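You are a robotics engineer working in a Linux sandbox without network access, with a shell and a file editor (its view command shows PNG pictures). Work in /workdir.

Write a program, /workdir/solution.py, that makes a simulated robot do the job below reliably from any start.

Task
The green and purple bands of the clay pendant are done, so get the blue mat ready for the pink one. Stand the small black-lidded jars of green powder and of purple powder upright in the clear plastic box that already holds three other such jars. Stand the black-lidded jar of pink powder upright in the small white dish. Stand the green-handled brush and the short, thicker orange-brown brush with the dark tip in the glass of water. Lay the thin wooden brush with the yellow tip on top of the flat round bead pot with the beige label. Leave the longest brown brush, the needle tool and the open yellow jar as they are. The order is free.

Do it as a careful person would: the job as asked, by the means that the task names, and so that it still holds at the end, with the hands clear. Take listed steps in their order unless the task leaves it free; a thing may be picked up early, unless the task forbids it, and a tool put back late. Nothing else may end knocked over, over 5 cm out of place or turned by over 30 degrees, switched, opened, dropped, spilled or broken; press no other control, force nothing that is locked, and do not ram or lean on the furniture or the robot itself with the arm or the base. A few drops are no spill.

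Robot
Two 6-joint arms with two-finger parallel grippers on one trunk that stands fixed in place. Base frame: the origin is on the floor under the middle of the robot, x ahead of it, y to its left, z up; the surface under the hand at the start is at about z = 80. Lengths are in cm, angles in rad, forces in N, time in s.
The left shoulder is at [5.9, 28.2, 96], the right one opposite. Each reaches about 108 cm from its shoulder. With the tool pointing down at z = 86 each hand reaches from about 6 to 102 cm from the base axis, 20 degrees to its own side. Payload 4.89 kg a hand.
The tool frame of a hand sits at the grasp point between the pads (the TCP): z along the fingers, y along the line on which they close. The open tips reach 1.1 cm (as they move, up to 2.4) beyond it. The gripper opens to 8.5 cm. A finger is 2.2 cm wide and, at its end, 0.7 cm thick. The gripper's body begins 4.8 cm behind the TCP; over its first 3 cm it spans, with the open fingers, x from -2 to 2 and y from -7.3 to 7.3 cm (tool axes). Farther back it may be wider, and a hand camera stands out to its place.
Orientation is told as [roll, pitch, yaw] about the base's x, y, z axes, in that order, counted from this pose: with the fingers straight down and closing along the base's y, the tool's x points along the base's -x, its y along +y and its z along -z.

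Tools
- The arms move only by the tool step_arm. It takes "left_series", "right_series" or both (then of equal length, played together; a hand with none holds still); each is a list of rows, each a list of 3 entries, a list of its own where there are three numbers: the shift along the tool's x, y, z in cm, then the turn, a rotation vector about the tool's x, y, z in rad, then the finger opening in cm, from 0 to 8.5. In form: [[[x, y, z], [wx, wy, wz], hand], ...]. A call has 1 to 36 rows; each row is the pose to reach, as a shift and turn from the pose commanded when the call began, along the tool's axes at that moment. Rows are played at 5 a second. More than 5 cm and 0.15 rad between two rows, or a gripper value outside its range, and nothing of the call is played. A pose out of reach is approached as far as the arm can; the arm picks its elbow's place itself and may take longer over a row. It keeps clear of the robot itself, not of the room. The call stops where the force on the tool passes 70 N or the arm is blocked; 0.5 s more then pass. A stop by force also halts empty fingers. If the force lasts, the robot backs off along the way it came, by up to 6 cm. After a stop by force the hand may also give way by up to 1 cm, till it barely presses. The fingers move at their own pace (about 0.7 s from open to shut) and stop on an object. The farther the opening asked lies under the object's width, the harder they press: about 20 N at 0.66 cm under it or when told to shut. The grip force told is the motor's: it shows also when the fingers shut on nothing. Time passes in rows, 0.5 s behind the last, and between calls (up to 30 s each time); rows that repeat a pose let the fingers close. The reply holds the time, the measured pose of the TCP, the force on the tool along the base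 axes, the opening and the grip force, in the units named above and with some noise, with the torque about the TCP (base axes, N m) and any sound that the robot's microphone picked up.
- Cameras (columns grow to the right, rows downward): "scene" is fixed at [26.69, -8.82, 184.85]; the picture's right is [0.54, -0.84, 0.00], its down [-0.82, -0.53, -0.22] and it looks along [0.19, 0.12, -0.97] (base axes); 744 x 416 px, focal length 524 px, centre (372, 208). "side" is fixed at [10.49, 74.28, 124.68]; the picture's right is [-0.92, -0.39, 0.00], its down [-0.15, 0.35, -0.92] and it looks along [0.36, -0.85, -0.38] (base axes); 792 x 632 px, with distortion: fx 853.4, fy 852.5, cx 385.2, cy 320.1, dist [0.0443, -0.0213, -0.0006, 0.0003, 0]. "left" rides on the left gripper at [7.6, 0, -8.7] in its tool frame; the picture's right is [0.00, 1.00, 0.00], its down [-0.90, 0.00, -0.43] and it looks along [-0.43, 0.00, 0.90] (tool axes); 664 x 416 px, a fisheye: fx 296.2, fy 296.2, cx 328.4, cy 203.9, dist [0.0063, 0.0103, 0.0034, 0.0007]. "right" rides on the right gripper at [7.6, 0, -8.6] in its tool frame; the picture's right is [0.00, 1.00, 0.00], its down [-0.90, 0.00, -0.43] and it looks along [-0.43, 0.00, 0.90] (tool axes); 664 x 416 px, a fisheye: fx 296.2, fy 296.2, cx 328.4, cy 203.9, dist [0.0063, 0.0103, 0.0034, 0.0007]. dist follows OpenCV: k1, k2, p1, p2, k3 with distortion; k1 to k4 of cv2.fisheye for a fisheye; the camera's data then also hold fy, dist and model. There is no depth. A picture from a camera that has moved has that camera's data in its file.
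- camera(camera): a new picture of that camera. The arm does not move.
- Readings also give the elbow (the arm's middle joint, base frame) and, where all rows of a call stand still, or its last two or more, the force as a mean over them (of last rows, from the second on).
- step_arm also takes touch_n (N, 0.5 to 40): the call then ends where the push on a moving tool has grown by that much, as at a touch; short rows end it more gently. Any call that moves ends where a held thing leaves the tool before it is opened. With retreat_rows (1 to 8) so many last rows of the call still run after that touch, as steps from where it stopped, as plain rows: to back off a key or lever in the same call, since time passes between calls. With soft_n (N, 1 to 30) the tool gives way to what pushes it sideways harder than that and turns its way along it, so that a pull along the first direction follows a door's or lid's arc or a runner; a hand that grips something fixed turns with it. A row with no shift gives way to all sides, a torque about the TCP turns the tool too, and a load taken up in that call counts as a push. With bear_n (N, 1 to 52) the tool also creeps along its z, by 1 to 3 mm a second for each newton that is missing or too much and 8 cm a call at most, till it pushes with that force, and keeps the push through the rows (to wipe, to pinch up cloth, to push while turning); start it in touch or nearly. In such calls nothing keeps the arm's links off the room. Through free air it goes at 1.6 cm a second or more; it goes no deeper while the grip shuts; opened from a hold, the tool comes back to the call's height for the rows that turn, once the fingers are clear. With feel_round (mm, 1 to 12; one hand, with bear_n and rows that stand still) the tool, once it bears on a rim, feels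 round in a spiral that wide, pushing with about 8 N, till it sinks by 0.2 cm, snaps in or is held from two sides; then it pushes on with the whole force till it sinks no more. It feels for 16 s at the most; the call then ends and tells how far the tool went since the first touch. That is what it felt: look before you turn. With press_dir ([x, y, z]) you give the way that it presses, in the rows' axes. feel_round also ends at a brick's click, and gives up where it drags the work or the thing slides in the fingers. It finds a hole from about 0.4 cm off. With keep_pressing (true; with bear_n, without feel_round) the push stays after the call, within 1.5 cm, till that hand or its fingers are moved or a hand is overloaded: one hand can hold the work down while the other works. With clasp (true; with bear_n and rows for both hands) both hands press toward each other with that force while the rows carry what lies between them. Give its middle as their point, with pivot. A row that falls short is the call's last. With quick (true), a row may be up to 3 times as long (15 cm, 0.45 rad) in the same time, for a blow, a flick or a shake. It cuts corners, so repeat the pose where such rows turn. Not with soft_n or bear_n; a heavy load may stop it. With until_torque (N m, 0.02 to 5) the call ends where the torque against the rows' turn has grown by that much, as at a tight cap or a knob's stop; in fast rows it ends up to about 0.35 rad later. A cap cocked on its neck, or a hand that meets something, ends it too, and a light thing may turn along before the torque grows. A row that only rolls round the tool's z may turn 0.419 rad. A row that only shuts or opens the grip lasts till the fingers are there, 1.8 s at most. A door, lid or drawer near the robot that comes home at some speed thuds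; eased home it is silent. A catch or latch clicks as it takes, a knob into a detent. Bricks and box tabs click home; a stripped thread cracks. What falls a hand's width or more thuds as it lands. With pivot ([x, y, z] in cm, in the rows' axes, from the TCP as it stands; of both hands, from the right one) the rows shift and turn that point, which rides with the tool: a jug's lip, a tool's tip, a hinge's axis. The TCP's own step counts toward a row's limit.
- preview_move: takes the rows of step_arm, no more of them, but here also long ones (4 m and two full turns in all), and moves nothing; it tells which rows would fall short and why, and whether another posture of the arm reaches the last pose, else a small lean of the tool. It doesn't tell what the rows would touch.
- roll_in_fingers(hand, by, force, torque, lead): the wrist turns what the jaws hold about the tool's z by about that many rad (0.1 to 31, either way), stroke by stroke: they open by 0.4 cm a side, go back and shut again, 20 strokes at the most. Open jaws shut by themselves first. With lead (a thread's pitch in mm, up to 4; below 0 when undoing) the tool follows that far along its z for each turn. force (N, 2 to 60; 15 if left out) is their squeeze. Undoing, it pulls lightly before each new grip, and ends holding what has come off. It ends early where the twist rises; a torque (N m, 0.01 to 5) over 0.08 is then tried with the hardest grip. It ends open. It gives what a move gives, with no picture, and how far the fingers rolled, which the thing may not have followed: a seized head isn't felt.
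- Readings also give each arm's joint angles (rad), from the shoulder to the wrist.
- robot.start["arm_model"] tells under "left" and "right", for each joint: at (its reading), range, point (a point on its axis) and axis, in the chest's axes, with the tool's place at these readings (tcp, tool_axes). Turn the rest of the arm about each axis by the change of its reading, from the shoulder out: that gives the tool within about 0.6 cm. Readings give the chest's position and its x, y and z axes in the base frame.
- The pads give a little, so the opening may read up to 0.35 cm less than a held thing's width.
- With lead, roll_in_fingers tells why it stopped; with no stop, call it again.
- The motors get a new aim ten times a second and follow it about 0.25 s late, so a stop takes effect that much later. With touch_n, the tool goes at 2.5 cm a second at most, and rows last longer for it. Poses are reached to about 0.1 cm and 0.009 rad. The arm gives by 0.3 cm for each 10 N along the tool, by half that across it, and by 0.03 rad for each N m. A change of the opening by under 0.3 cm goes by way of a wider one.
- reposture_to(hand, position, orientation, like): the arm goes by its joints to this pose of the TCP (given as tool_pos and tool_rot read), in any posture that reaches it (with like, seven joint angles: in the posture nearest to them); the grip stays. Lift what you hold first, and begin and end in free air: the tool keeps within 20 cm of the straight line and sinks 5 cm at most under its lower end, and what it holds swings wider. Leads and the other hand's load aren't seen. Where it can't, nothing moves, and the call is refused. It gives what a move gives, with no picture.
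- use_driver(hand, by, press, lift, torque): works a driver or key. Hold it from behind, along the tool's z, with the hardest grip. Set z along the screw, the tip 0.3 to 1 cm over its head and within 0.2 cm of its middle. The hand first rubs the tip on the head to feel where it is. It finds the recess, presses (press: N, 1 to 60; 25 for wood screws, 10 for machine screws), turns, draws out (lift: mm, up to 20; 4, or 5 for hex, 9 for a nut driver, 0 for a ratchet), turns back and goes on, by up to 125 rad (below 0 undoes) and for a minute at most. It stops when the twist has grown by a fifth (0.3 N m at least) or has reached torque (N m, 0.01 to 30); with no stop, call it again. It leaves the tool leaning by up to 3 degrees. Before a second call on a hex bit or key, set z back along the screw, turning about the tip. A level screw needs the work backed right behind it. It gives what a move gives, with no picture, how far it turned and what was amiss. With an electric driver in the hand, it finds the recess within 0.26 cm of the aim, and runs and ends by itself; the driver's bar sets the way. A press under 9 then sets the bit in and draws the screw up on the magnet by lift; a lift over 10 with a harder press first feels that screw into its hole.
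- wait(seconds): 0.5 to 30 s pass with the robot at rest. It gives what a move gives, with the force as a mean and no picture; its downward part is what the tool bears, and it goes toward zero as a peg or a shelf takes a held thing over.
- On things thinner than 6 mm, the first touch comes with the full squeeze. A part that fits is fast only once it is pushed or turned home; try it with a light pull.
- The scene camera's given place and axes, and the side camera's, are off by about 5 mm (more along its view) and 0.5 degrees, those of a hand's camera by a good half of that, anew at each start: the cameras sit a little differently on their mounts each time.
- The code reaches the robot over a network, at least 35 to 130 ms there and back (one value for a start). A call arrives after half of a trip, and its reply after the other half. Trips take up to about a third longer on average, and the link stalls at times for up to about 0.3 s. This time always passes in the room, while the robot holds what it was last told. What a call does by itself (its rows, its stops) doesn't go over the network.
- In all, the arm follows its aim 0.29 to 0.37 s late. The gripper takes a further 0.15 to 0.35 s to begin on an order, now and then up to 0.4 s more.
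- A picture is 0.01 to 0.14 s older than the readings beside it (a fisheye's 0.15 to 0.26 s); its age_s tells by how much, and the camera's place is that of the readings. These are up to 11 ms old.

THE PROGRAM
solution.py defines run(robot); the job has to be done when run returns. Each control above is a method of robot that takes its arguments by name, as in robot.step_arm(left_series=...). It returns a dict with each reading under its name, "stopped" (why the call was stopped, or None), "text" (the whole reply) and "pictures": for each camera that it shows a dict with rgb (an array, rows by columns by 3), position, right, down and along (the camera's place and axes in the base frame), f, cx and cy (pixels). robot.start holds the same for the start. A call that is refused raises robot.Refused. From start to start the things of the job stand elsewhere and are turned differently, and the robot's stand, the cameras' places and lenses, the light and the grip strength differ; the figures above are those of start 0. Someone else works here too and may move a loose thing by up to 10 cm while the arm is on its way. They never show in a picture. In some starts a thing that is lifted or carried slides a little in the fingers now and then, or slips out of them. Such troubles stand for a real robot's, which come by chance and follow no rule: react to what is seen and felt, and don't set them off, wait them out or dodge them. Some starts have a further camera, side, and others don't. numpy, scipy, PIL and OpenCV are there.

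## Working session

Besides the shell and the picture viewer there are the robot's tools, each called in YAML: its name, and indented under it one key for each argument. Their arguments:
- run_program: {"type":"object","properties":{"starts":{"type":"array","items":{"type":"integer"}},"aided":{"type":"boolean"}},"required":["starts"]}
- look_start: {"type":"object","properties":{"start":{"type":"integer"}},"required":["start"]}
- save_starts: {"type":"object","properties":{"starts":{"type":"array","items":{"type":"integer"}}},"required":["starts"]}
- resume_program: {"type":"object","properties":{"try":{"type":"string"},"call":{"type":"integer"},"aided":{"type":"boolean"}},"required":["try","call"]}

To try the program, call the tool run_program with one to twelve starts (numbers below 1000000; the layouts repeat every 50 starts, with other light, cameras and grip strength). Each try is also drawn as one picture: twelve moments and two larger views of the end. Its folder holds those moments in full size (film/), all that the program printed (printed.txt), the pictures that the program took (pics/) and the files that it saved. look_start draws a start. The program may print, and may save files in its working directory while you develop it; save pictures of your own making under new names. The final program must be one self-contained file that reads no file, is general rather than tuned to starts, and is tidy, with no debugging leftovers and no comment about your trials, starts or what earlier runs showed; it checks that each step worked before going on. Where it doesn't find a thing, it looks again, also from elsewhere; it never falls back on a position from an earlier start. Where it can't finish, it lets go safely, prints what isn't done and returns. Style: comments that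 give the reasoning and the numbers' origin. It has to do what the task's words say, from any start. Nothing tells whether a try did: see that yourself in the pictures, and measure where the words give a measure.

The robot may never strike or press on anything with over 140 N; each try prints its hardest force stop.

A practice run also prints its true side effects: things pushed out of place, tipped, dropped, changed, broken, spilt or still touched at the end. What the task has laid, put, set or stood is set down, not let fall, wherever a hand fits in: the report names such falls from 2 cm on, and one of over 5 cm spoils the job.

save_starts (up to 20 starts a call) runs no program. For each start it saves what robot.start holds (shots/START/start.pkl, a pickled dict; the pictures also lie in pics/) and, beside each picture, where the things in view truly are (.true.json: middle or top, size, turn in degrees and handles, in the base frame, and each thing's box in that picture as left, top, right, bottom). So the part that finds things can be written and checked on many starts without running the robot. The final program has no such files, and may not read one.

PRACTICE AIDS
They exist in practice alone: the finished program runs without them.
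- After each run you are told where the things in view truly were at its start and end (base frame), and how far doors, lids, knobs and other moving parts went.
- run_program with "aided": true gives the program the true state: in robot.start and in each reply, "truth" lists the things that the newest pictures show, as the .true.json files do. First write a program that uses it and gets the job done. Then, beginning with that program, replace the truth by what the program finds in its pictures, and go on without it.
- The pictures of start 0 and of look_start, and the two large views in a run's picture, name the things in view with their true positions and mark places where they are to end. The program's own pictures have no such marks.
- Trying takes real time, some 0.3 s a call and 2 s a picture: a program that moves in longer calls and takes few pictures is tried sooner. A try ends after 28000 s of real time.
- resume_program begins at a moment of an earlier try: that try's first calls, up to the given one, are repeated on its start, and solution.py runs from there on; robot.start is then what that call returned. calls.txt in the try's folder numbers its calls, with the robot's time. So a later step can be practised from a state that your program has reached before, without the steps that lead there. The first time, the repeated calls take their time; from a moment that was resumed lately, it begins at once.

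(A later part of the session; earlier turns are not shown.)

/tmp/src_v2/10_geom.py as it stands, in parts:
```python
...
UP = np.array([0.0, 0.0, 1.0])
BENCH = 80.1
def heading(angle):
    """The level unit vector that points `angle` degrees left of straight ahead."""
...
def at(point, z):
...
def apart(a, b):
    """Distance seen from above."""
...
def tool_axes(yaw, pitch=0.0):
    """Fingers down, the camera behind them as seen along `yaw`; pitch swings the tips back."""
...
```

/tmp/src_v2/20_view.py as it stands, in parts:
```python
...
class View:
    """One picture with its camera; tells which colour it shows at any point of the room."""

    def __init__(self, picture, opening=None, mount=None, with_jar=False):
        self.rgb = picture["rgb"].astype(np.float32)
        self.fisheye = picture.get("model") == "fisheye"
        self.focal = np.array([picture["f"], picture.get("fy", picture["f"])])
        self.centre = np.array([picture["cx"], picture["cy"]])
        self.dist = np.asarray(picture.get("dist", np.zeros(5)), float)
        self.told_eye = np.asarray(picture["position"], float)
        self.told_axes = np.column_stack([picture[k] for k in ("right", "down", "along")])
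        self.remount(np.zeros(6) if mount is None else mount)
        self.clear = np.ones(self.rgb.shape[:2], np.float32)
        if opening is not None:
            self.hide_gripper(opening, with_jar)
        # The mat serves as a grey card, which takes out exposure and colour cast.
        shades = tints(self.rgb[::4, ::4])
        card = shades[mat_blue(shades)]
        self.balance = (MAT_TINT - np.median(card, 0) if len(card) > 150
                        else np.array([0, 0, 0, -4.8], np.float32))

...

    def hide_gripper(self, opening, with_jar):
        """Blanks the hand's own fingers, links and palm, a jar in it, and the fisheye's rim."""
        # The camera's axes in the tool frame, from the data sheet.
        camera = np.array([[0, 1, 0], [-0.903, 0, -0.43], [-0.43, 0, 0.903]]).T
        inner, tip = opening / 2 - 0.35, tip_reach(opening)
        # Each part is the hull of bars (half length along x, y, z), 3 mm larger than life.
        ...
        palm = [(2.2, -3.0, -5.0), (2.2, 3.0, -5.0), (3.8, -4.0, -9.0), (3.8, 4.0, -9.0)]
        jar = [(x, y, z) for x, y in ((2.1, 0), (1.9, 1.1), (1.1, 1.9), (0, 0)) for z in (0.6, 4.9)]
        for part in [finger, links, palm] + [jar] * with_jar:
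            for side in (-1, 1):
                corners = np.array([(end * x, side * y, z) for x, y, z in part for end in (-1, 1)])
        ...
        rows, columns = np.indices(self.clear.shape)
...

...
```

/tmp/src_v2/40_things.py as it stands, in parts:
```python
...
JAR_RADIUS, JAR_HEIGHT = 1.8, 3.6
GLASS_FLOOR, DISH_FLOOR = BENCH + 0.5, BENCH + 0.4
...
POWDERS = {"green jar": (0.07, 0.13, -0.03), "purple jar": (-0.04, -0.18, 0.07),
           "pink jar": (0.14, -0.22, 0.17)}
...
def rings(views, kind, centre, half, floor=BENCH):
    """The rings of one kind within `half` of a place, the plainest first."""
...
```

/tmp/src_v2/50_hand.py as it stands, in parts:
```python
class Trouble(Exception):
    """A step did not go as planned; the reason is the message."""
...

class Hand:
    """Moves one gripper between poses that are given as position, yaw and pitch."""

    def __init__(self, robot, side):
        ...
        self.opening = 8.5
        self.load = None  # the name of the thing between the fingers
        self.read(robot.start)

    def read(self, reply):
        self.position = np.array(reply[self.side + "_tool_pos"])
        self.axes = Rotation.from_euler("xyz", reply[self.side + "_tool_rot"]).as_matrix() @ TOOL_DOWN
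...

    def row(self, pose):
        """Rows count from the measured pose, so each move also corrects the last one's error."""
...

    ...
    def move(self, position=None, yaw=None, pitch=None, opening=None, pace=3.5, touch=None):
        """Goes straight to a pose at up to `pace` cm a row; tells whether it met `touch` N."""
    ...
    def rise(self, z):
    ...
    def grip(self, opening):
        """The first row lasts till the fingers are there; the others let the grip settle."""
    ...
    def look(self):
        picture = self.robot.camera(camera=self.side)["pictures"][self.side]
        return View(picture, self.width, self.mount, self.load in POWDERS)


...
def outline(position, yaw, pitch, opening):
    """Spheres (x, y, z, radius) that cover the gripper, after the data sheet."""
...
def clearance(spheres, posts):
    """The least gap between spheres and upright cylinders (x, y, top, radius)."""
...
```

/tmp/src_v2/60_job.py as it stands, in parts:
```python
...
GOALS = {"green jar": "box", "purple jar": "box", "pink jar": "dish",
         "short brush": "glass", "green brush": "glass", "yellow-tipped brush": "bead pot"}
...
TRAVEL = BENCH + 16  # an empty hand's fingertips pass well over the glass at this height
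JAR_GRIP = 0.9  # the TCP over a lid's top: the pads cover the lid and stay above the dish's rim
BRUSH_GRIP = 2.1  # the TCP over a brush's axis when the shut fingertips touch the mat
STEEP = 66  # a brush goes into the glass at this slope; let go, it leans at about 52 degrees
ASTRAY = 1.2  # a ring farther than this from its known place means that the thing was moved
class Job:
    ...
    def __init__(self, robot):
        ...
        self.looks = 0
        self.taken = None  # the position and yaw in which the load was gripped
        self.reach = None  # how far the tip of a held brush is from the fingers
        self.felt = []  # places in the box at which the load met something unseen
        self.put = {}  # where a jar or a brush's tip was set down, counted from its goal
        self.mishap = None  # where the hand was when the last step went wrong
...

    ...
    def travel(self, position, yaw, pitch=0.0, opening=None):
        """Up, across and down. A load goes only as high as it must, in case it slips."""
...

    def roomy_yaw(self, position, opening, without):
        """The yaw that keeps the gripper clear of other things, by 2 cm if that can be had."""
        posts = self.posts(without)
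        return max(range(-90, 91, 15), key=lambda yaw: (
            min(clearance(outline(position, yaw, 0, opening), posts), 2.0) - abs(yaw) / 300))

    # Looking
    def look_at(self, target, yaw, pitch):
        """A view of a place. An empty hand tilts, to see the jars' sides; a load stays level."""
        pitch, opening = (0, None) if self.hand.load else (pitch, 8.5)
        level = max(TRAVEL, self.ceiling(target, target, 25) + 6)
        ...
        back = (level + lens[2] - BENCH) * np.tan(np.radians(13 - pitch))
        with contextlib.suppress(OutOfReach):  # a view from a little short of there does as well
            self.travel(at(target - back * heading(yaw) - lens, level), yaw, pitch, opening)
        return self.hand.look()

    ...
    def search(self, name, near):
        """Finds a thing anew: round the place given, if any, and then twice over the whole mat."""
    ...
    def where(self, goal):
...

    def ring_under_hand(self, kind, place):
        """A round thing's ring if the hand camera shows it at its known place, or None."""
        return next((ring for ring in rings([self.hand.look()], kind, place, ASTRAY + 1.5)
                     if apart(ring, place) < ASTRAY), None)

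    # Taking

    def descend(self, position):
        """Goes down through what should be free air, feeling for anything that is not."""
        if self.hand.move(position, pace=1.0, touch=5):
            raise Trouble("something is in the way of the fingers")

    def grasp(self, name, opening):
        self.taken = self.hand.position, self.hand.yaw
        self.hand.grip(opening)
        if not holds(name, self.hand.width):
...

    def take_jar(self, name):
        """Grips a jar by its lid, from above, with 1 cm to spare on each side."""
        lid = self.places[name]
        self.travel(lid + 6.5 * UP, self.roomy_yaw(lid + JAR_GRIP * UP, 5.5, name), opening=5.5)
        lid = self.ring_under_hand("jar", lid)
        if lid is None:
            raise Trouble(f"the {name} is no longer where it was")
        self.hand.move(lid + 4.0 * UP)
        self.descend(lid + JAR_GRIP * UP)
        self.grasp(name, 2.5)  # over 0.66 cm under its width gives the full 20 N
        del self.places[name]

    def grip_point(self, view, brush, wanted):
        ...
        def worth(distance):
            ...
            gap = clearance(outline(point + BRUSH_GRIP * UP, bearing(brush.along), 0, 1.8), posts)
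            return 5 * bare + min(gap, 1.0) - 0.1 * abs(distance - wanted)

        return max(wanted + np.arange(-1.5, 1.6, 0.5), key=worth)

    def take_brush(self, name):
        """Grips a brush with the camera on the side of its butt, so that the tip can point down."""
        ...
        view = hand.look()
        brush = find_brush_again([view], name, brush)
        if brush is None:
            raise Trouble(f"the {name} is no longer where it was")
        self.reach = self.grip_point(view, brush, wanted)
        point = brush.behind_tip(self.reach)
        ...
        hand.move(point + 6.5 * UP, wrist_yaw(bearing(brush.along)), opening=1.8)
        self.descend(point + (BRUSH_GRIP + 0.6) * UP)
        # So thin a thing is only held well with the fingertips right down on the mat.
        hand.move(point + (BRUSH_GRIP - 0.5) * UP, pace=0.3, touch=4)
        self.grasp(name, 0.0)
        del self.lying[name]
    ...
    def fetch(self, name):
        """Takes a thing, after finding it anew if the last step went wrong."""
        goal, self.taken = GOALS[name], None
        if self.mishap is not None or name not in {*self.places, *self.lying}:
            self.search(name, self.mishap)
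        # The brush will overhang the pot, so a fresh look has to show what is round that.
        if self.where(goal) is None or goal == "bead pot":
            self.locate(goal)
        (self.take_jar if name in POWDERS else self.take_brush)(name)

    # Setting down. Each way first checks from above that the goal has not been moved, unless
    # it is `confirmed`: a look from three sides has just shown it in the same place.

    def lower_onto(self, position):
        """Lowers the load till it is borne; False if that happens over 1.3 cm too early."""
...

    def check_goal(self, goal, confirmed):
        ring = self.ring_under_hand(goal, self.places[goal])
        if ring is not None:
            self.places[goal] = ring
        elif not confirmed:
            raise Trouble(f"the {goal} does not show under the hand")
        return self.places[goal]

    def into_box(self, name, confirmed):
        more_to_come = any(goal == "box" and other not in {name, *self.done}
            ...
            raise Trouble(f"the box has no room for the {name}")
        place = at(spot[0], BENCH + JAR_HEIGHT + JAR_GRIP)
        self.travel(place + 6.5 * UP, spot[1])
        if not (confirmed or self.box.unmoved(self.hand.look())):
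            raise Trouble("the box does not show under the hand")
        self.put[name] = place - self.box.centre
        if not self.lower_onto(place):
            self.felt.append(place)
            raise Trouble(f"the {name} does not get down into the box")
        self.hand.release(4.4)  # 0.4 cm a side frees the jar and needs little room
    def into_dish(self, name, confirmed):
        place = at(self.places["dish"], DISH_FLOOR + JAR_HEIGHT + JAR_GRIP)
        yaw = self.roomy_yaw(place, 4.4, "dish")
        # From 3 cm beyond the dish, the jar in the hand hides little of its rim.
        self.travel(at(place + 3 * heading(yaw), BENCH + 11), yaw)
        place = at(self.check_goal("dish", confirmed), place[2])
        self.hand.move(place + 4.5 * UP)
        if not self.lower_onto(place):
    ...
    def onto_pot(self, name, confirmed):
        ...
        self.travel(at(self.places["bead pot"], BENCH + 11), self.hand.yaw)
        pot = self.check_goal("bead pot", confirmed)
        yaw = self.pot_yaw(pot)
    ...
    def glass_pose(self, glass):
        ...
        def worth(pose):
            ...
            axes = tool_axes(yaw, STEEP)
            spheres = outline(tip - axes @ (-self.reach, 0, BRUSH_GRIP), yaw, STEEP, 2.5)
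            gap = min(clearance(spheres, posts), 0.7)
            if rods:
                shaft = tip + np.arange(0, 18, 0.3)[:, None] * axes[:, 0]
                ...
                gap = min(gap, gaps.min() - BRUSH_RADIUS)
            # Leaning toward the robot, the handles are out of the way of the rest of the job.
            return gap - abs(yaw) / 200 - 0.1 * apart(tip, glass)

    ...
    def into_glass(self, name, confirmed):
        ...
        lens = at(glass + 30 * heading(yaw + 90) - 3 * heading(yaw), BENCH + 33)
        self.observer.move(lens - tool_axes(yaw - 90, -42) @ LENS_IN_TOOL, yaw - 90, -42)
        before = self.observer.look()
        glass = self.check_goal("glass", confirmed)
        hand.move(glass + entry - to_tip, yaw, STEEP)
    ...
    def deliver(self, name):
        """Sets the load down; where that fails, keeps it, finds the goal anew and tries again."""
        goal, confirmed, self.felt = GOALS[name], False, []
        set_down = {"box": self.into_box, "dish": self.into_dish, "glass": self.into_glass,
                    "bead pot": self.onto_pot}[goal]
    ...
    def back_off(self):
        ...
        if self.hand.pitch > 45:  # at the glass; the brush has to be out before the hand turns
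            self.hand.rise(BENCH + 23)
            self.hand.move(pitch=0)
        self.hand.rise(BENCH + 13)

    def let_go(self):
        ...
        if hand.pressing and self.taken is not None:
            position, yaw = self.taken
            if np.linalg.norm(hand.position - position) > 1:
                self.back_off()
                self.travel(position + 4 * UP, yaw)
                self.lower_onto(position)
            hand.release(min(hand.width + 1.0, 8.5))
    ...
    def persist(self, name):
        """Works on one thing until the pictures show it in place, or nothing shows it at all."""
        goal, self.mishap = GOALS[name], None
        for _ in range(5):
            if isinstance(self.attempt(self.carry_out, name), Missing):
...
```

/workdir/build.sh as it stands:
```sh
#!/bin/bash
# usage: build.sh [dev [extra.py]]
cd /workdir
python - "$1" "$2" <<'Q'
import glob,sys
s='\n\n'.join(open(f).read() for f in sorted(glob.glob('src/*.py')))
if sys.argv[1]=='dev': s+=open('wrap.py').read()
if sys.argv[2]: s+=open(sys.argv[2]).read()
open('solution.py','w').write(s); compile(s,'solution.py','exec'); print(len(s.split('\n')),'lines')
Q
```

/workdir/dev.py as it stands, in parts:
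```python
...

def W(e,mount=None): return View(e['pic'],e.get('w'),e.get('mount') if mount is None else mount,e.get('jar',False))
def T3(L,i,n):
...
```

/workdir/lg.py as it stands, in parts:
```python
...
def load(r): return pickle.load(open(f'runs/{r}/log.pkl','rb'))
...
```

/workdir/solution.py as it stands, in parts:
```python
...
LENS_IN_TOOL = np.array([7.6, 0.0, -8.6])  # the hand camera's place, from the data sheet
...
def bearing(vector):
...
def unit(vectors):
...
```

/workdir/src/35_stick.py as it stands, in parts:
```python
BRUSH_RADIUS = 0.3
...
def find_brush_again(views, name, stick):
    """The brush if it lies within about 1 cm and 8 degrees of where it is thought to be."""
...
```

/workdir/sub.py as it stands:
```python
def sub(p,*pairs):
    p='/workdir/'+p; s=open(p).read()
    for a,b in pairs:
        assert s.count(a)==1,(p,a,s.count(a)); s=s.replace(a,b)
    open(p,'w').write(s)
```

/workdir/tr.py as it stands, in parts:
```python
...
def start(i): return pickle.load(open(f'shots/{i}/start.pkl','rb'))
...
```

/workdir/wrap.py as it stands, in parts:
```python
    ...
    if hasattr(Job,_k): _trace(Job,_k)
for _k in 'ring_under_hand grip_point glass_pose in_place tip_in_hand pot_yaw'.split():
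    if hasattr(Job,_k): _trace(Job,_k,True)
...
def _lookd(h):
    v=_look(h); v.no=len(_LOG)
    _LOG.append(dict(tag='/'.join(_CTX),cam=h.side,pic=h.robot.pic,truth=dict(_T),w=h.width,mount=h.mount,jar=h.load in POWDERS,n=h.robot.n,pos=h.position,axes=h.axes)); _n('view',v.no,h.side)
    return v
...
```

```bash
cd /workdir && python - <<'E'
from sub import sub
sub('src/50_hand.py',
('''        self.load = None  # the name of the thing between the fingers
''','''        self.load = None  # the name of the thing between the fingers
        self.lean = 0.0  # the pitch at which a held jar hangs upright
        self.shoulder = np.add(robot.start["chest position"],
                               robot.start["arm_model"][side]["point"][0])
'''),
('''    def row(self, pose):''','''    def overreach(self, position, yaw=0.0, pitch=0.0):
        """How far a pose lies beyond the arm's reach; 0 if it lies within.

        By the arm model the wrist is 24.2 cm behind the TCP, and gets 92.3 cm from the shoulder.
        """
        wrist = position - 24.2 * tool_axes(yaw, pitch)[:, 2]
        return max(np.linalg.norm(wrist - self.shoulder) - 91.5, 0.0)

    def row(self, pose):'''),
('''        self.load = None
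        self.grip(opening)''','''        self.load = None
        self.grip(opening)'''),
('''        return View(picture, self.width, self.mount, self.load in POWDERS)''',
'''        return View(picture, self.width, self.mount, self.lean if self.load in POWDERS else None)'''))
sub('src/20_view.py',
('''mount=None, with_jar=False):''','''mount=None, jar_lean=None):'''),
('''self.hide_gripper(opening, with_jar)''','''self.hide_gripper(opening, jar_lean)'''),
('''def hide_gripper(self, opening, with_jar):''','''def hide_gripper(self, opening, jar_lean):'''),
('''        jar = [(x, y, z) for x, y in ((2.1, 0), (1.9, 1.1), (1.1, 1.9), (0, 0)) for z in (0.6, 4.9)]
        for part in [finger, links, palm] + [jar] * with_jar:
''','''        parts = [finger, links, palm]
        if jar_lean is not None:  # in a leaning hand, the jar's foot stands out toward the camera
            foot = 3 * np.sin(np.radians(abs(jar_lean)))
            parts.append([(x + more, y, z) for x, y in ((2.1, 0), (1.9, 1.1), (1.1, 1.9), (0, 0))
                          for more, z in ((0, 0.6), (foot, 4.9))])
        for part in parts:
'''))
sub('src/60_job.py',
('''JAR_GRIP = 0.9  # the TCP over a lid's top: the pads cover the lid and stay above the dish's rim
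''','''LEAN = -22  # fingers that lean outward so far gain 9 cm of reach
'''),
('''        self.felt = []  # places in the box at which the load met something unseen
''','''        self.felt = []  # places at which the fingers or their load met something unseen
'''),
('''    def roomy_yaw(self, position, opening, without):
        """The yaw that keeps the gripper clear of other things, by 2 cm if that can be had."""
        posts = self.posts(without)
        return max(range(-90, 91, 15), key=lambda yaw: (
            min(clearance(outline(position, yaw, 0, opening), posts), 2.0) - abs(yaw) / 300))
''','''    def on_lid(self, lid, yaw):
        """The TCP when the pads cover a lid's upper 1.3 cm; so they stay above the dish's rim."""
        return lid - 0.65 * UP - 1.55 * tool_axes(yaw, self.hand.lean)[:, 2]

    def roomy_yaw(self, lid, opening, without):
        """A yaw within reach that keeps the gripper clear of other things, by 2 cm if it can."""
        hand, posts = self.hand, self.posts(without)

        def worth(yaw):
            gap = clearance(outline(self.on_lid(lid, yaw), yaw, hand.lean, opening), posts)
            # The way there ends 3 cm beyond the place at most, at the height of travel.
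            overreach = hand.overreach(at(lid + 3 * heading(yaw), TRAVEL), yaw, hand.lean)
            return min(gap, 2.0) - overreach - abs(yaw) / 300

        return max(range(-90, 91, 15), key=worth)
'''),
('''        """A view of a place. An empty hand tilts, to see the jars' sides; a load stays level."""
        pitch, opening = (0, None) if self.hand.load else (pitch, 8.5)''',
'''        """A view of a place. An empty hand tilts, to see the jars' sides; a load stays as it is."""
        pitch, opening = (self.hand.lean, None) if self.hand.load else (pitch, 8.5)'''),
('''    def ring_under_hand(self, kind, place):
        """A round thing's ring if the hand camera shows it at its known place, or None."""
        return next((ring for ring in rings([self.hand.look()], kind, place, ASTRAY + 1.5)
                     if apart(ring, place) < ASTRAY), None)

    # Taking
''','''    def check_ring(self, name, confirmed):
        """The ring of a round thing under the hand, which has to show at its known place.

        One view may fail for glare or cover. So here and in the other last checks before the hand
        goes down, `confirmed` excuses that: a look from three sides has just shown the thing there.
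        """
        place, kind = self.places[name], "jar" if name in POWDERS else name
        near = [ring for ring in rings([self.hand.look()], kind, place, ASTRAY + 1.5)
                if apart(ring, place) < ASTRAY]
        if near:
            self.places[name] = near[0]
        elif not confirmed:
            raise Trouble(f"the {name} does not show under the hand")
        return self.places[name]

    # Taking
'''),
('''    def take_jar(self, name):
        """Grips a jar by its lid, from above, with 1 cm to spare on each side."""
        lid = self.places[name]
        self.travel(lid + 6.5 * UP, self.roomy_yaw(lid + JAR_GRIP * UP, 5.5, name), opening=5.5)
        lid = self.ring_under_hand("jar", lid)
        if lid is None:
            raise Trouble(f"the {name} is no longer where it was")
        self.hand.move(lid + 4.0 * UP)
        self.descend(lid + JAR_GRIP * UP)
''','''    def take_jar(self, name, confirmed):
        """Grips a jar by its lid, from above, with 1 cm to spare on each side."""
        hand, lid = self.hand, self.places[name]
        if any(hand.overreach(at(place, TRAVEL)) for place in (lid, self.where(GOALS[name]))):
            hand.lean = LEAN
        yaw = self.roomy_yaw(lid, 5.5, name)
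        self.travel(lid + 6.5 * UP, yaw, hand.lean, opening=5.5)
        place = self.on_lid(self.check_ring(name, confirmed), yaw)
        hand.move(place + 3.1 * UP)
        self.descend(place)
'''),
('''            return 5 * bare + min(gap, 1.0) - 0.1 * abs(distance - wanted)

        return max(wanted + np.arange(-1.5, 1.6, 0.5), key=worth)

    def take_brush(self, name):''','''            tried = any(apart(point, place) < 1.4 for place in self.felt)
            return 5 * bare + min(gap, 1.0) - 3 * tried - 0.1 * abs(distance - wanted)

        return max(wanted + np.arange(-1.5, 3.1, 0.5), key=worth)

    def take_brush(self, name, confirmed):'''),
('''        brush = find_brush_again([view], name, brush)
        if brush is None:
            raise Trouble(f"the {name} is no longer where it was")
        self.reach''','''        close_up = find_brush_again([view], name, brush)
        if close_up is None and not confirmed:
            raise Trouble(f"the {name} does not show under the hand")
        brush = close_up or brush
        self.reach'''),
('''        self.descend(point + (BRUSH_GRIP + 0.6) * UP)
        # So thin a thing is only held well with the fingertips right down on the mat.
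        hand.move(point + (BRUSH_GRIP - 0.5) * UP, pace=0.3, touch=4)
''','''        # So thin a thing is only held well with the fingertips right down on the mat. If they stop
        # a radius short of that, they are on something else and would only catch its top.
        if not hand.move(point + (BRUSH_GRIP + 0.8) * UP, pace=1.0, touch=5):
            hand.move(point + (BRUSH_GRIP - 0.5) * UP, pace=0.3, touch=4)
        if hand.position[2] > point[2] + BRUSH_GRIP + BRUSH_RADIUS:
            self.felt.append(point)
            raise Trouble(f"the fingers do not get down round the {name}")
'''),
('''    def descend(self, position):
        """Goes down through what should be free air, feeling for anything that is not."""
        if self.hand.move(position, pace=1.0, touch=5):
            raise Trouble("something is in the way of the fingers")

''',''),
('''        self.descend(place)
''','''        if hand.move(place, pace=1.0, touch=5):
            raise Trouble(f"the fingers do not get down round the {name}")
'''),
('''        goal, self.taken = GOALS[name], None
        if self.mishap is not None or name not in {*self.places, *self.lying}:
            self.search(name, self.mishap)
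''','''        goal, self.taken, self.hand.lean = GOALS[name], None, 0.0
        anew = self.mishap is not None or name not in {*self.places, *self.lying}
        if anew:
            self.search(name, self.mishap)
'''),
('''        (self.take_jar if name in POWDERS else self.take_brush)(name)

    # Setting down. Each way first checks from above that the goal has not been moved, unless
    # it is `confirmed`: a look from three sides has just shown it in the same place.
''','''        (self.take_jar if name in POWDERS else self.take_brush)(name, confirmed=anew)

    # Setting down. Each way first checks from above that the goal has not been moved.
'''),
('''    def check_goal(self, goal, confirmed):
        ring = self.ring_under_hand(goal, self.places[goal])
        if ring is not None:
            self.places[goal] = ring
        elif not confirmed:
            raise Trouble(f"the {goal} does not show under the hand")
        return self.places[goal]

''',''),
('''        place = at(spot[0], BENCH + JAR_HEIGHT + JAR_GRIP)
        self.travel(place + 6.5 * UP, spot[1])
''','''        lid, yaw = at(spot[0], BENCH + JAR_HEIGHT), spot[1]
        self.travel(self.on_lid(lid, yaw) + 6.5 * UP, yaw, self.hand.lean)
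'''),
('''        self.put[name] = place - self.box.centre
        if not self.lower_onto(place):
            self.felt.append(place)
''','''        self.put[name] = lid - self.box.centre
        if not self.lower_onto(self.on_lid(lid, yaw)):
            self.felt.append(lid)
'''),
('''        place = at(self.places["dish"], DISH_FLOOR + JAR_HEIGHT + JAR_GRIP)
        yaw = self.roomy_yaw(place, 4.4, "dish")
        # From 3 cm beyond the dish, the jar in the hand hides little of its rim.
        self.travel(at(place + 3 * heading(yaw), BENCH + 11), yaw)
        place = at(self.check_goal("dish", confirmed), place[2])
''','''        lid = at(self.places["dish"], DISH_FLOOR + JAR_HEIGHT)
        yaw = self.roomy_yaw(lid, 4.4, "dish")
        # From 3 cm beyond the dish, the jar in the hand hides little of its rim.
        self.travel(at(lid + 3 * heading(yaw), BENCH + 11), yaw, self.hand.lean)
        place = self.on_lid(at(self.check_ring("dish", confirmed), lid[2]), yaw)
'''),
('''self.check_goal("bead pot", confirmed)''','''self.check_ring("bead pot", confirmed)'''),
('''self.check_goal("glass", confirmed)''','''self.check_ring("glass", confirmed)'''),
('''        goal, confirmed, self.felt = GOALS[name], False, []
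''','''        goal, confirmed = GOALS[name], False
'''),
('''        self.taken = self.hand.position, self.hand.yaw
''','''        self.taken = self.hand.position, self.hand.yaw, self.hand.pitch
'''),
('''        self.taken = None  # the position and yaw in which the load was gripped''','''        self.taken = None  # the position, yaw and pitch in which the load was gripped'''),
('''            position, yaw = self.taken
''','''            position, yaw, pitch = self.taken
'''),
('''                self.travel(position + 4 * UP, yaw)
''','''                self.travel(position + 4 * UP, yaw, pitch)
'''),
('''        goal, self.mishap = GOALS[name], None
''','''        goal, self.mishap, self.felt = GOALS[name], None, []
'''))
E
sed -i "s/'ring_under_hand grip_point/'check_ring grip_point/; s/jar=h.load in POWDERS/jar=h.lean if h.load in POWDERS else None/" wrap.py
sed -i "s/e.get('jar',False))/{False:None,True:0.0}.get(e.get('jar'),e.get('jar')) if isinstance(e.get('jar'),bool) else e.get('jar'))/" dev.py
grep -n "JAR_GRIP\|descend" src/*.py; ./build.sh dev
```

```text
1485 lines
```

run_program:
  starts: [24,74,79,53]
  aided: true

```text
start 24: the program ran to its end; ended at 430 s after 200 calls; force stops 0; side effects: none; picture: runs/017_start24/film.png
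truly, at the start (base frame, cm): green mica jar middle [65.0, -3.0, 81.8], turned 35.0 degrees; clear pigment box top [73.9, -20.7, 80.1], turned -116.0 degrees; purple mica jar middle [60.3, 29.9, 81.8], turned 92.0 degrees; pink mica jar middle [65.5, 23.1, 81.8], turned 28.0 degrees; mixing dish top [51.2, 31.1, 80.5], turned -100.0 degrees; thin paint brush middle [52.4, 11.7, 80.4], turned -69.0 degrees; water cup top [49.5, -1.9, 80.7], turned -90.0 degrees; round paint brush middle [46.2, 11.5, 80.4], turned 92.0 degrees; bead pot middle [62.2, 6.6, 80.7], turned 67.0 degrees; short paint brush middle [49.2, 9.5, 80.4], turned -79.0 degrees; purple mica jar lid middle [60.3, 29.9, 83.0], turned 92.0 degrees; gold mica jar lid middle [68.8, -21.5, 83.0], turned -13.0 degrees; clay scrap middle [59.0, -29.4, 84.6], turned 168.0 degrees; clear plastic bag middle [58.8, -29.3, 84.5]; pink mica jar lid middle [65.5, 23.1, 83.0], turned 28.0 degrees; silver mica jar middle [71.9, -18.3, 81.9], turned 163.0 degrees
truly, at the end (base frame, cm): green mica jar middle [77.1, -20.6, 81.8], turned 25.0 degrees; clear pigment box top [73.9, -20.6, 80.1], turned -116.0 degrees; purple mica jar middle [77.0, -16.6, 81.8], turned 157.0 degrees; pink mica jar middle [51.1, 31.1, 82.2], turned 74.0 degrees; mixing dish top [51.2, 31.1, 80.5], turned -100.0 degrees; thin paint brush middle [46.5, -2.5, 88.0], turned -3.0 degrees; water cup top [49.5, -1.9, 80.6], turned -90.0 degrees; round paint brush middle [62.2, 6.4, 81.8], turned 95.0 degrees; bead pot middle [62.2, 6.6, 80.7], turned 67.0 degrees; short paint brush middle [46.7, -1.8, 87.8], turned -1.0 degrees; paper wipe middle [51.8, -47.8, 80.6]; round clay blank middle [51.8, -59.2, 80.7], turned -90.0 degrees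; glaze pot lid middle [63.0, -40.5, 84.3], turned 166.0 degrees; baking tile middle [55.0, -62.5, 80.3], turned -87.0 degrees; glaze pot middle [63.0, -40.5, 82.3], turned 166.0 degrees; clay scrap middle [59.0, -29.4, 84.6], turned 168.0 degrees

start 74: the program ran to its end; ended at 428 s after 213 calls; force stops 0; side effects: none; picture: runs/017_start74/film.png
truly, at the start (base frame, cm): green mica jar middle [65.0, -3.0, 81.8], turned 35.0 degrees; clear pigment box top [73.9, -20.7, 80.1], turned -116.0 degrees; purple mica jar middle [60.3, 29.9, 81.8], turned 92.0 degrees; pink mica jar middle [65.5, 23.1, 81.8], turned 28.0 degrees; mixing dish top [51.2, 31.1, 80.5], turned -100.0 degrees; thin paint brush middle [52.4, 11.7, 80.4], turned -69.0 degrees; water cup top [49.5, -1.9, 80.7], turned -90.0 degrees; round paint brush middle [46.2, 11.5, 80.4], turned 92.0 degrees; bead pot middle [62.2, 6.6, 80.7], turned 67.0 degrees; short paint brush middle [49.2, 9.5, 80.4], turned -79.0 degrees; clay scrap middle [59.0, -29.4, 84.6], turned 168.0 degrees; brush water glass middle [49.5, -1.8, 83.9], turned -90.0 degrees; clear plastic bag middle [58.8, -29.3, 84.5]; long paint brush middle [54.9, -5.8, 80.5], turned -7.0 degrees; clay scrap middle [58.8, -29.6, 83.9], turned -124.0 degrees; clay scrap middle [59.2, -29.3, 83.2], turned -170.0 degrees
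truly, at the end (base frame, cm): green mica jar middle [77.2, -21.1, 81.8], turned 20.0 degrees; clear pigment box top [73.9, -20.7, 80.1], turned -116.0 degrees; purple mica jar middle [76.6, -16.4, 81.8], turned 140.0 degrees; pink mica jar middle [51.2, 31.1, 82.2], turned 74.0 degrees; mixing dish top [51.2, 31.1, 80.5], turned -100.0 degrees; thin paint brush middle [47.0, -3.6, 88.1], turned 18.0 degrees; water cup top [49.5, -1.9, 80.6], turned -90.0 degrees; round paint brush middle [62.3, 6.5, 81.8], turned 95.0 degrees; bead pot middle [62.2, 6.6, 80.7], turned 67.0 degrees; short paint brush middle [46.7, -1.6, 87.8], turned 0.0 degrees; paper wipe middle [51.8, -47.8, 80.6]; round clay blank middle [51.8, -59.2, 80.7], turned -90.0 degrees; glaze pot lid middle [63.0, -40.5, 84.3], turned 166.0 degrees; baking tile middle [55.0, -62.5, 80.3], turned -87.0 degrees; glaze pot middle [63.0, -40.5, 82.3], turned 166.0 degrees; clay scrap middle [59.0, -29.4, 84.6], turned 168.0 degrees
Trouble: the arm did not get there.

start 79: the program ran to its end; ended at 426 s after 200 calls; force stops 0; side effects: none; picture: runs/017_start79/film.png
truly, at the start (base frame, cm): green mica jar middle [60.0, -8.0, 81.8], turned 35.0 degrees; clear pigment box top [68.9, -25.6, 80.1], turned -116.0 degrees; purple mica jar middle [55.3, 24.9, 81.8], turned 92.0 degrees; pink mica jar middle [60.5, 18.1, 81.8], turned 28.0 degrees; mixing dish top [44.9, 25.4, 80.5], turned -80.0 degrees; thin paint brush middle [47.4, 6.7, 80.4], turned -69.0 degrees; water cup top [44.5, -6.9, 80.7], turned -90.0 degrees; round paint brush middle [41.2, 6.5, 80.4], turned 92.0 degrees; bead pot middle [57.2, 1.6, 80.7], turned 67.0 degrees; short paint brush middle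 [44.2, 4.5, 80.4], turned -79.0 degrees; green mica jar lid middle [60.0, -8.0, 83.0], turned 35.0 degrees; brush water glass middle [44.5, -6.8, 83.9], turned -90.0 degrees; purple mica jar lid middle [55.3, 24.9, 83.0], turned 92.0 degrees; long paint brush middle [49.9, -10.8, 80.5], turned -7.0 degrees; glitter pot lid middle [52.9, -7.2, 80.9], turned -70.0 degrees; gold mica jar lid middle [63.8, -26.5, 83.0], turned -13.0 degrees
truly, at the end (base frame, cm): green mica jar middle [71.9, -25.9, 81.8], turned 25.0 degrees; clear pigment box top [68.9, -25.6, 80.1], turned -116.0 degrees; purple mica jar middle [71.6, -21.4, 81.8], turned 143.0 degrees; pink mica jar middle [44.8, 25.5, 82.2], turned 28.0 degrees; mixing dish top [44.9, 25.4, 80.5], turned -80.0 degrees; thin paint brush middle [41.6, -6.6, 88.0], turned 4.0 degrees; water cup top [44.5, -6.9, 80.6], turned -90.0 degrees; round paint brush middle [57.2, 1.5, 81.8], turned 95.0 degrees; bead pot middle [57.2, 1.6, 80.7], turned 67.0 degrees; short paint brush middle [41.8, -7.6, 87.8], turned 8.0 degrees; glaze pot lid middle [58.0, -45.5, 84.3], turned 166.0 degrees; paper wipe middle [46.8, -52.8, 80.6]; clay scrap middle [54.0, -34.4, 84.6], turned 168.0 degrees; glaze pot middle [58.0, -45.5, 82.3], turned 166.0 degrees; clear plastic bag middle [53.8, -34.3, 84.5]; clay scrap middle [53.8, -34.6, 83.9], turned -124.0 degrees

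start 53: the program ran to its end; ended at 420 s after 200 calls; force stops 0; side effects: none; picture: runs/017_start53/film.png
truly, at the start (base frame, cm): green mica jar middle [60.0, -8.0, 81.8], turned 35.0 degrees; clear pigment box top [68.9, -25.6, 80.1], turned -116.0 degrees; purple mica jar middle [55.3, 24.9, 81.8], turned 92.0 degrees; pink mica jar middle [60.5, 18.1, 81.8], turned 28.0 degrees; mixing dish top [42.9, 20.9, 80.5], turned -90.0 degrees; thin paint brush middle [47.4, 6.7, 80.4], turned -69.0 degrees; water cup top [44.5, -6.9, 80.6], turned -90.0 degrees; round paint brush middle [41.2, 6.5, 80.4], turned 92.0 degrees; bead pot middle [57.2, 1.6, 80.7], turned 67.0 degrees; short paint brush middle [44.2, 4.5, 80.4], turned -79.0 degrees; gold mica jar lid middle [63.8, -26.5, 83.0], turned -13.0 degrees; clay scrap middle [54.0, -34.4, 84.6], turned 168.0 degrees; clear plastic bag middle [53.8, -34.3, 84.5]; clay offcut middle [63.1, -30.8, 81.8], turned -116.0 degrees; clay scrap middle [53.8, -34.6, 83.9], turned -124.0 degrees; gold mica jar middle [63.8, -26.5, 81.8], turned -13.0 degrees
truly, at the end (base frame, cm): green mica jar middle [72.1, -25.6, 81.8], turned 25.0 degrees; clear pigment box top [68.9, -25.6, 80.1], turned -116.0 degrees; purple mica jar middle [72.0, -21.3, 81.8], turned 157.0 degrees; pink mica jar middle [42.9, 21.0, 82.3], turned 27.0 degrees; mixing dish top [42.9, 20.9, 80.5], turned -90.0 degrees; thin paint brush middle [41.6, -7.5, 88.0], turned -1.0 degrees; water cup top [44.5, -6.9, 80.6], turned -90.0 degrees; round paint brush middle [57.2, 1.5, 81.8], turned 95.0 degrees; bead pot middle [57.2, 1.6, 80.7], turned 67.0 degrees; short paint brush middle [41.7, -6.8, 87.8],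 turned 0.0 degrees; glaze pot lid middle [58.0, -45.5, 84.3], turned 166.0 degrees; paper wipe middle [46.8, -52.8, 80.6]; clay scrap middle [54.0, -34.4, 84.6], turned 168.0 degrees; glaze pot middle [58.0, -45.5, 82.3], turned 166.0 degrees; clear plastic bag middle [53.8, -34.3, 84.5]; clay scrap middle [53.8, -34.6, 83.9], turned -124.0 degrees
```

```bash
cd /workdir && grep -B6 -A8 -m1 "OutOfReach" runs/017_start74/trace.txt | grep -v "= rings\|view " | sed 's/^ *//' | cut -c1-170
```

```text
= glass_moved [v34 v37 [49.5  -1.87 87.7 ]] -> False (0.0s)
#132 r t 285.6 [49.23, -3.47, 90.51] [66. 31.] w 2.47 F [-1.0, -0.9, 0.1]   
TRUTH thin paint brush [47.  -3.6 88.1] yaw 18.0 tilt 59
#133 r t 287.1 [53.97, -0.65, 92.96] [66. 30.] w 2.47 F [-0.5, 0.0, -0.4]   
#134 l t 291.6 [44.98, 58.09, 109.93] [-0.  0.] w 8.51 F [-0.4, 0.1, -0.5]   
#135 r t 292.5 [53.87, -0.7, 94.13] [66. 30.] w 2.47 F [-0.4, -0.8, 0.3]   
! into_glass OutOfReach('the arm did not get there')
> let_go []
#136 r t 293.4 [53.77, -0.89, 95.02] [66. 30.] w 2.47 F [-0.6, -0.1, 0.8]   
! let_go OutOfReach('the arm did not get there')
> let_go []
#137 r t 294.3 [53.66, -0.96, 95.77] [66. 30.] w 2.47 F [-0.3, -1.1, -1.0]   
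! let_go OutOfReach('the arm did not get there')
> inspect [ glass [purple jar green brush green jar pink jar short brush]]
> search [ glass [49.5  -1.87 87.7 ]]
```

View /workdir/runs/017_start24/film.png

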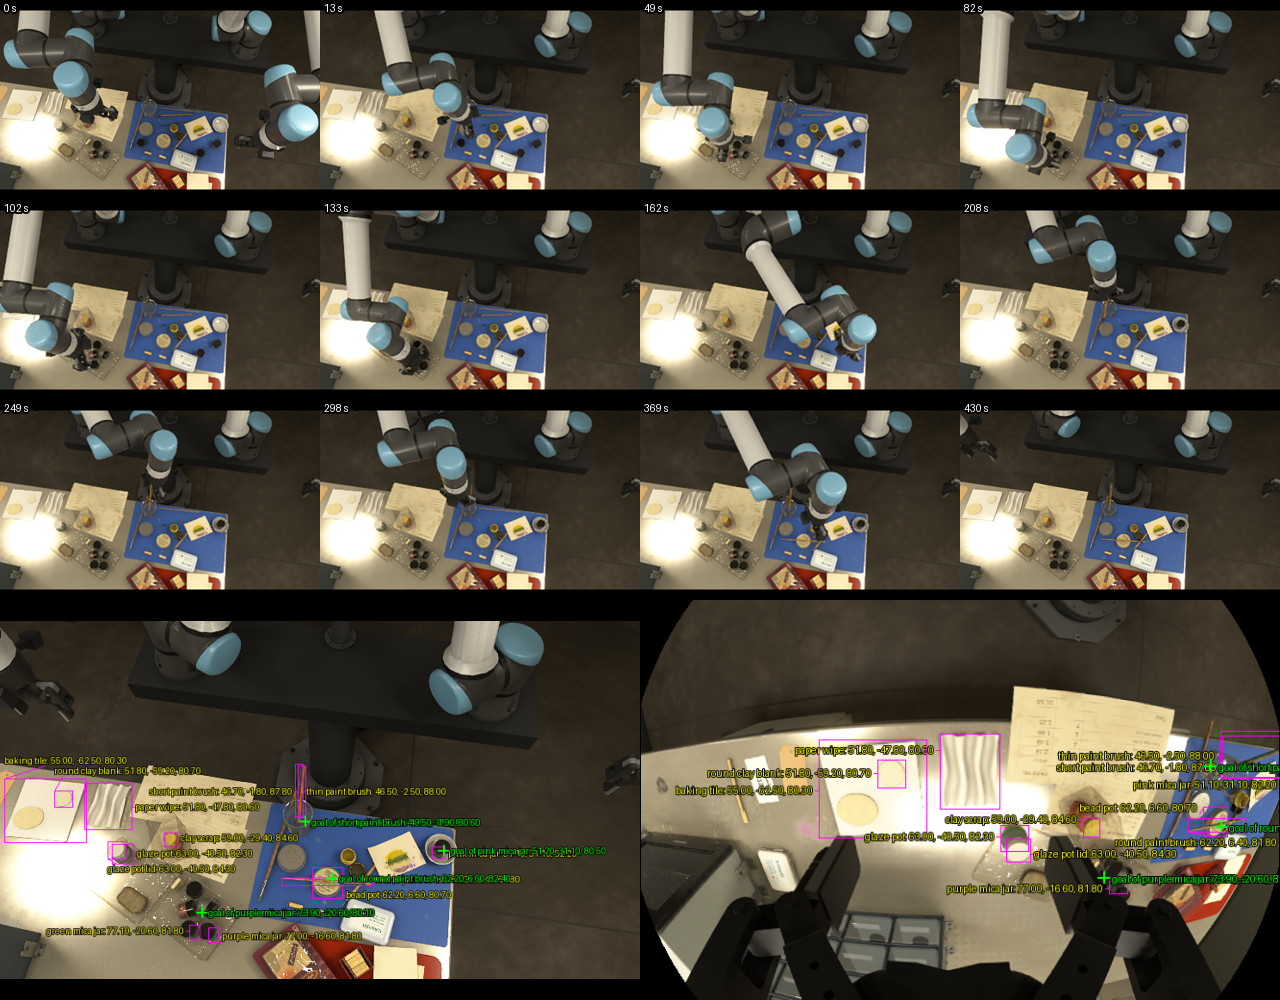

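```bash
cd /workdir && python - <<'E'
from sub import sub
sub('src/50_hand.py',
('''        self.shoulder = np.add(robot.start["chest position"],
                               robot.start["arm_model"][side]["point"][0])
''',''),
('''    def overreach(self, position, yaw=0.0, pitch=0.0):
        """How far a pose lies beyond the arm's reach; 0 if it lies within.

        By the arm model the wrist is 24.2 cm behind the TCP, and gets 92.3 cm from the shoulder.
        """
        wrist = position - 24.2 * tool_axes(yaw, pitch)[:, 2]
        return max(np.linalg.norm(wrist - self.shoulder) - 91.5, 0.0)

''',''),
('''class Hand:''','''def overreach(position, yaw=0.0, pitch=0.0):
    """How far a pose lies beyond the right arm's reach, with 0.7 cm to spare; else 0.

    By the arm model, upper arm and forearm span 81.7 cm from the first joint. The wrist then goes
    13.3 cm to their left and 10 cm square to the tool, and the TCP is 24.2 cm farther on.
    """
    fingers = tool_axes(yaw, pitch)[:, 2]
    wrist = position - 24.2 * fingers - (6.0, -42.0, 96.0)
    left = heading(bearing(wrist) + np.degrees(np.arccos(13.3 / max(np.hypot(*wrist[:2]), 13.3))))
    return max(np.linalg.norm(wrist - 13.3 * left - 10 * unit(np.cross(fingers, left))) - 81.0, 0.0)


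class Hand:'''))
sub('src/60_job.py',
('''            overreach = hand.overreach(at(lid + 3 * heading(yaw), TRAVEL), yaw, hand.lean)
            return min(gap, 2.0) - overreach - abs(yaw) / 300''',
'''            short = overreach(at(lid + 3 * heading(yaw), TRAVEL), yaw, hand.lean)
            return min(gap, 2.0) - short - abs(yaw) / 300'''),
('''any(hand.overreach(at(''','''any(overreach(at('''),
('''            spheres = outline(tip - axes @ (-self.reach, 0, BRUSH_GRIP), yaw, STEEP, 2.5)
            gap = min(clearance(spheres, posts), 0.7)
''','''            position = tip - axes @ (-self.reach, 0, BRUSH_GRIP)
            spheres = outline(position, yaw, STEEP, 2.5)
            gap = min(clearance(spheres, posts), 0.7)
'''),
('''            # Leaning toward the robot, the handles are out of the way of the rest of the job.
            return gap - abs(yaw) / 200 - 0.1 * apart(tip, glass)''',
'''            short = overreach(position + 10 * UP, yaw, STEEP)  # on the way in
            # Leaning toward the robot, the handles are out of the way of the rest of the job.
            return gap - short - abs(yaw) / 200 - 0.1 * apart(tip, glass)'''),
('''        self.observer.move(lens - tool_axes(yaw - 90, -42) @ LENS_IN_TOOL, yaw - 90, -42)
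''','''        with contextlib.suppress(OutOfReach):
            self.observer.move(lens - tool_axes(yaw - 90, -42) @ LENS_IN_TOOL, yaw - 90, -42)
'''),
('''            self.hand.rise(BENCH + 23)
            self.hand.move(pitch=0)
''','''            with contextlib.suppress(OutOfReach):  # as far as it got with the brush, it gets now
                self.hand.rise(BENCH + 23)
            self.hand.move(pitch=0)
'''))
E
./build.sh dev; python - <<'E'
import pickle,glob,numpy as np
exec(open('/workdir/solution.py').read().split('# ---- development')[0])
for p,y,t in (((53.66,-.96,95.77),30,66),((60.8,28.33,96.26),3,0),((60.15,29.71,96.01),14,-2),((60.55,28.4,96.03),-25,-8),((60.4,28.24,95.99),-44,-8),((60.0,29.47,96.13),60,-8)): print(round(overreach(np.array(p),y,t),2),end=' ')
print({(tuple(s['chest position']),tuple(s['arm_model']['right']['point'][0])) for s in (pickle.load(open(f,'rb')) for f in glob.glob('/workdir/shots/*/start.pkl'))})
E
```

```text
1491 lines
0.78 0.9 0.78 0.0 0.86 0.0 {((-0.0, -0.01, 96.0), (6.0, -42.0, 0.0)), ((0.01, 0.0, 96.0), (6.0, -42.0, 0.0)), ((-0.01, 0.0, 95.99), (6.0, -42.0, 0.0)), ((-0.0, 0.01, 96.02), (6.0, -42.0, 0.0)), ((-0.02, 0.01, 96.0), (6.0, -42.0, 0.0)), ((0.01, -0.0, 95.99), (6.0, -42.0, 0.0)), ((-0.01, -0.0, 95.98), (6.0, -42.0, 0.0)), ((0.01, -0.0, 96.01), (6.0, -42.0, 0.0)), ((0.01, 0.01, 96.01), (6.0, -42.0, 0.0)), ((-0.01, -0.01, 96.01), (6.0, -42.0, 0.0)), ((-0.0, -0.0, 96.0), (6.0, -42.0, 0.0)), ((0.0, 0.0, 95.99), (6.0, -42.0, 0.0)), ((0.0, 0.01, 95.99), (6.0, -42.0, 0.0)), ((0.01, 0.01, 95.99), (6.0, -42.0, 0.0)), ((-0.0, 0.01, 96.01), (6.0, -42.0, 0.0)), ((0.01, 0.01, 96.0), (6.0, -42.0, 0.0)), ((0.01, 0.02, 96.02), (6.0, -42.0, 0.0)), ((-0.02, 0.0, 96.0), (6.0, -42.0, 0.0)), ((-0.01, 0.01, 95.99), (6.0, -42.0, 0.0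)), ((-0.01, 0.0, 96.0), (6.0, -42.0, 0.0)), ((-0.02, -0.03, 96.01), (6.0, -42.0, 0.0)), ((-0.01, 0.01, 96.0), (6.0, -42.0, 0.0))}
```

```bash
cd /workdir && cat inj2.py; grep -h "TRUTH.*brush\|DROP\|^ *! \|> search" runs/011_start1[89]/trace.txt | sed 's/^ *//' | cut -c1-120 | uniq | head -70; cat lg.py mont.py
```

```text
# real drops in mid-carry, to exercise the recovery
_dropped=set(); _mv=Hand.move
def _mv2(h,position=None,yaw=None,pitch=None,opening=None,**k):
    if h.load and h.load not in _dropped and position is not None and apart(position,h.position)>6:
        _dropped.add(h.load); rs=np.random.default_rng(int(abs(h.position[0]*1000))); f=rs.uniform(0.1,0.6)
        a=np.r_[h.position,h.yaw,h.pitch]; b=np.r_[position,yaw,pitch]; way=b-a
        n=int(1+1.3*max(np.linalg.norm(way[:3])/3.5,np.linalg.norm(way[3:])/7.8)); rows=[h.row(a+s*way) for s in np.arange(1,n+1)/n]
        cut=max(1,int(f*n)-2)
        for r in rows[cut:]: r[2]=h.width+1.5
        _n('DROP',h.load); h.read(h.robot.step_arm(right_series=rows[:cut+5]))
        h.grip(h.opening)
    return _mv(h,position,yaw,pitch,opening,**k)
Hand.move=_mv2
DROP green jar
! into_box Trouble('the green jar slipped out of the fingers')
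> search_box [ [ 68.96 -25.52  83.65]]
> search_box [ [ 69.01 -25.62  83.65]]
> search [ green jar [ 68.77 -21.31  80.1 ]]
TRUTH long paint brush [ 49.9 -12.9  80.7] yaw 4.0 tilt 1
> search_box [ [ 69.06 -25.57  83.65]]
DROP purple jar
! into_box Trouble('the purple jar slipped out of the fingers')
> search [ purple jar [66.52 -6.81 80.1 ]]
! search Trouble('the arm did not get there')
> search [ purple jar [59.53 19.86 80.1 ]]
TRUTH long paint brush [ 49.8 -12.9  80.5] yaw 4.0 tilt 0
! search Missing('the purple jar is not to be seen')
DROP pink jar
! into_dish Trouble('the pink jar slipped out of the fingers')
> search [ dish [46.91 25.83 82.8 ]]
> search [ dish [46.92 25.8  82.8 ]]
> search [ pink jar [49.7 25.8 80.1]]
> search [ dish [46.9  25.82 82.8 ]]
TRUTH short paint brush [43.8  6.9 80.7] yaw -79.0 tilt 1
TRUTH short paint brush [43.9  6.7 89.6] yaw -79.0 tilt 0
DROP short brush
TRUTH round paint brush [41.5  6.5 80.4] yaw 95.0 tilt 0
TRUTH short paint brush [45.   5.4 80.4] yaw -76.0 tilt 0
! into_glass Trouble('the short brush slipped out of the fingers')
> search [ glass [44.5  -6.78 87.7 ]]
> search [ glass [44.51 -6.86 87.7 ]]
> search [ short brush [44.32  2.08 80.1 ]]
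TRUTH short paint brush [45.   5.7 80.8] yaw -76.0 tilt 2
TRUTH short paint brush [45.   5.8 89.6] yaw -76.0 tilt 2
TRUTH short paint brush [48.  -7.  99.5] yaw 0.0 tilt 2
TRUTH short paint brush [40.8 -6.9 98.6] yaw 0.0 tilt 66
TRUTH short paint brush [41.  -6.9 98.6] yaw 0.0 tilt 66
TRUTH short paint brush [42.4 -6.8 90.4] yaw 0.0 tilt 66
TRUTH short paint brush [42.4 -6.9 88.8] yaw 1.0 tilt 65
TRUTH short paint brush [41.7 -6.9 87.8] yaw 1.0 tilt 53
> search [ glass [44.48 -6.88 87.7 ]]
TRUTH thin paint brush [47.4  6.5 97.5] yaw -69.0 tilt 1
DROP green brush
TRUTH thin paint brush [47.2  0.5 80.6] yaw -30.0 tilt 2
! into_glass Trouble('the green brush slipped out of the fingers')
> search [ glass [44.48 -6.83 87.7 ]]
> search [ glass [44.53 -6.87 87.7 ]]
> search [ green brush [46.02 -2.42 80.1 ]]
! search Missing('the green brush is not to be seen')
> search [ bead pot [57.23  1.61 81.55]]
TRUTH thin paint brush [47.3  0.7 80.8] yaw -31.0 tilt 4
TRUTH round paint brush [41.5  7.  80.7] yaw 95.0 tilt 1
TRUTH thin paint brush [48.1  2.  80.4] yaw -40.0 tilt 45
TRUTH round paint brush [41.4  7.1 95.4] yaw 95.0 tilt 1
DROP yellow-tipped brush
TRUTH round paint brush [48.1  5.3 80.7] yaw 102.0 tilt 3
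! onto_pot Trouble('the yellow-tipped brush slipped out of the fingers')
> search [ bead pot [57.21  1.61 81.55]]
> search [ bead pot [57.18  1.61 81.55]]
> search [ yellow-tipped brush [55.05  2.4  80.1 ]]
> search [ bead pot [57.19  1.6  81.55]]
! take_brush Trouble('the yellow-tipped brush is no longer where it was')
> search [ bead pot [57.18  1.58 81.55]]
> search [ bead pot [57.2   1.63 81.55]]
> search [ yellow-tipped brush [48.15  5.29 80.1 ]]
> search [ bead pot [57.2   1.6  81.55]]
! take_brush Trouble('the yellow-tipped brush is no longer where it was')
> search [ bead pot [57.2   1.61 81.55]]
> search [ bead pot [57.21  1.62 81.55]]
> search [ yellow-tipped brush [48.36  5.38 80.1 ]]
> search [ bead pot [57.18  1.59 81.55]]
! take_brush Trouble('the yellow-tipped brush is no longer where it was')
> search [ bead pot [57.2   1.62 81.55]]
import pickle,cv2,numpy as np
from mont import mont
def load(r): return pickle.load(open(f'runs/{r}/log.pkl','rb'))
def bgr(e): return np.ascontiguousarray(e['pic']['rgb'][...,::-1])
def get(L,tag): return [e for e in L if e['tag']==tag]
import sys, cv2, numpy as np
def mont(files,out,cols=2,scale=1,crop=None,labels=None):
    ims=[]
    for i,f in enumerate(files):
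        im=cv2.imread(f) if isinstance(f,str) else f
        if crop: im=im[crop[1]:crop[3],crop[0]:crop[2]]
        im=cv2.resize(im,None,fx=scale,fy=scale,interpolation=cv2.INTER_CUBIC if scale>1 else cv2.INTER_AREA)
        if labels: cv2.putText(im,str(labels[i]),(4,16),0,0.55,(0,255,255),2)
        ims.append(im)
    h=max(i.shape[0] for i in ims); w=max(i.shape[1] for i in ims)
    rows=(len(ims)+cols-1)//cols
    M=np.zeros((rows*h,cols*w,3),np.uint8)
    for k,i in enumerate(ims): M[k//cols*h:k//cols*h+i.shape[0],k%cols*w:k%cols*w+i.shape[1]]=i
    cv2.imwrite(out,M)
```

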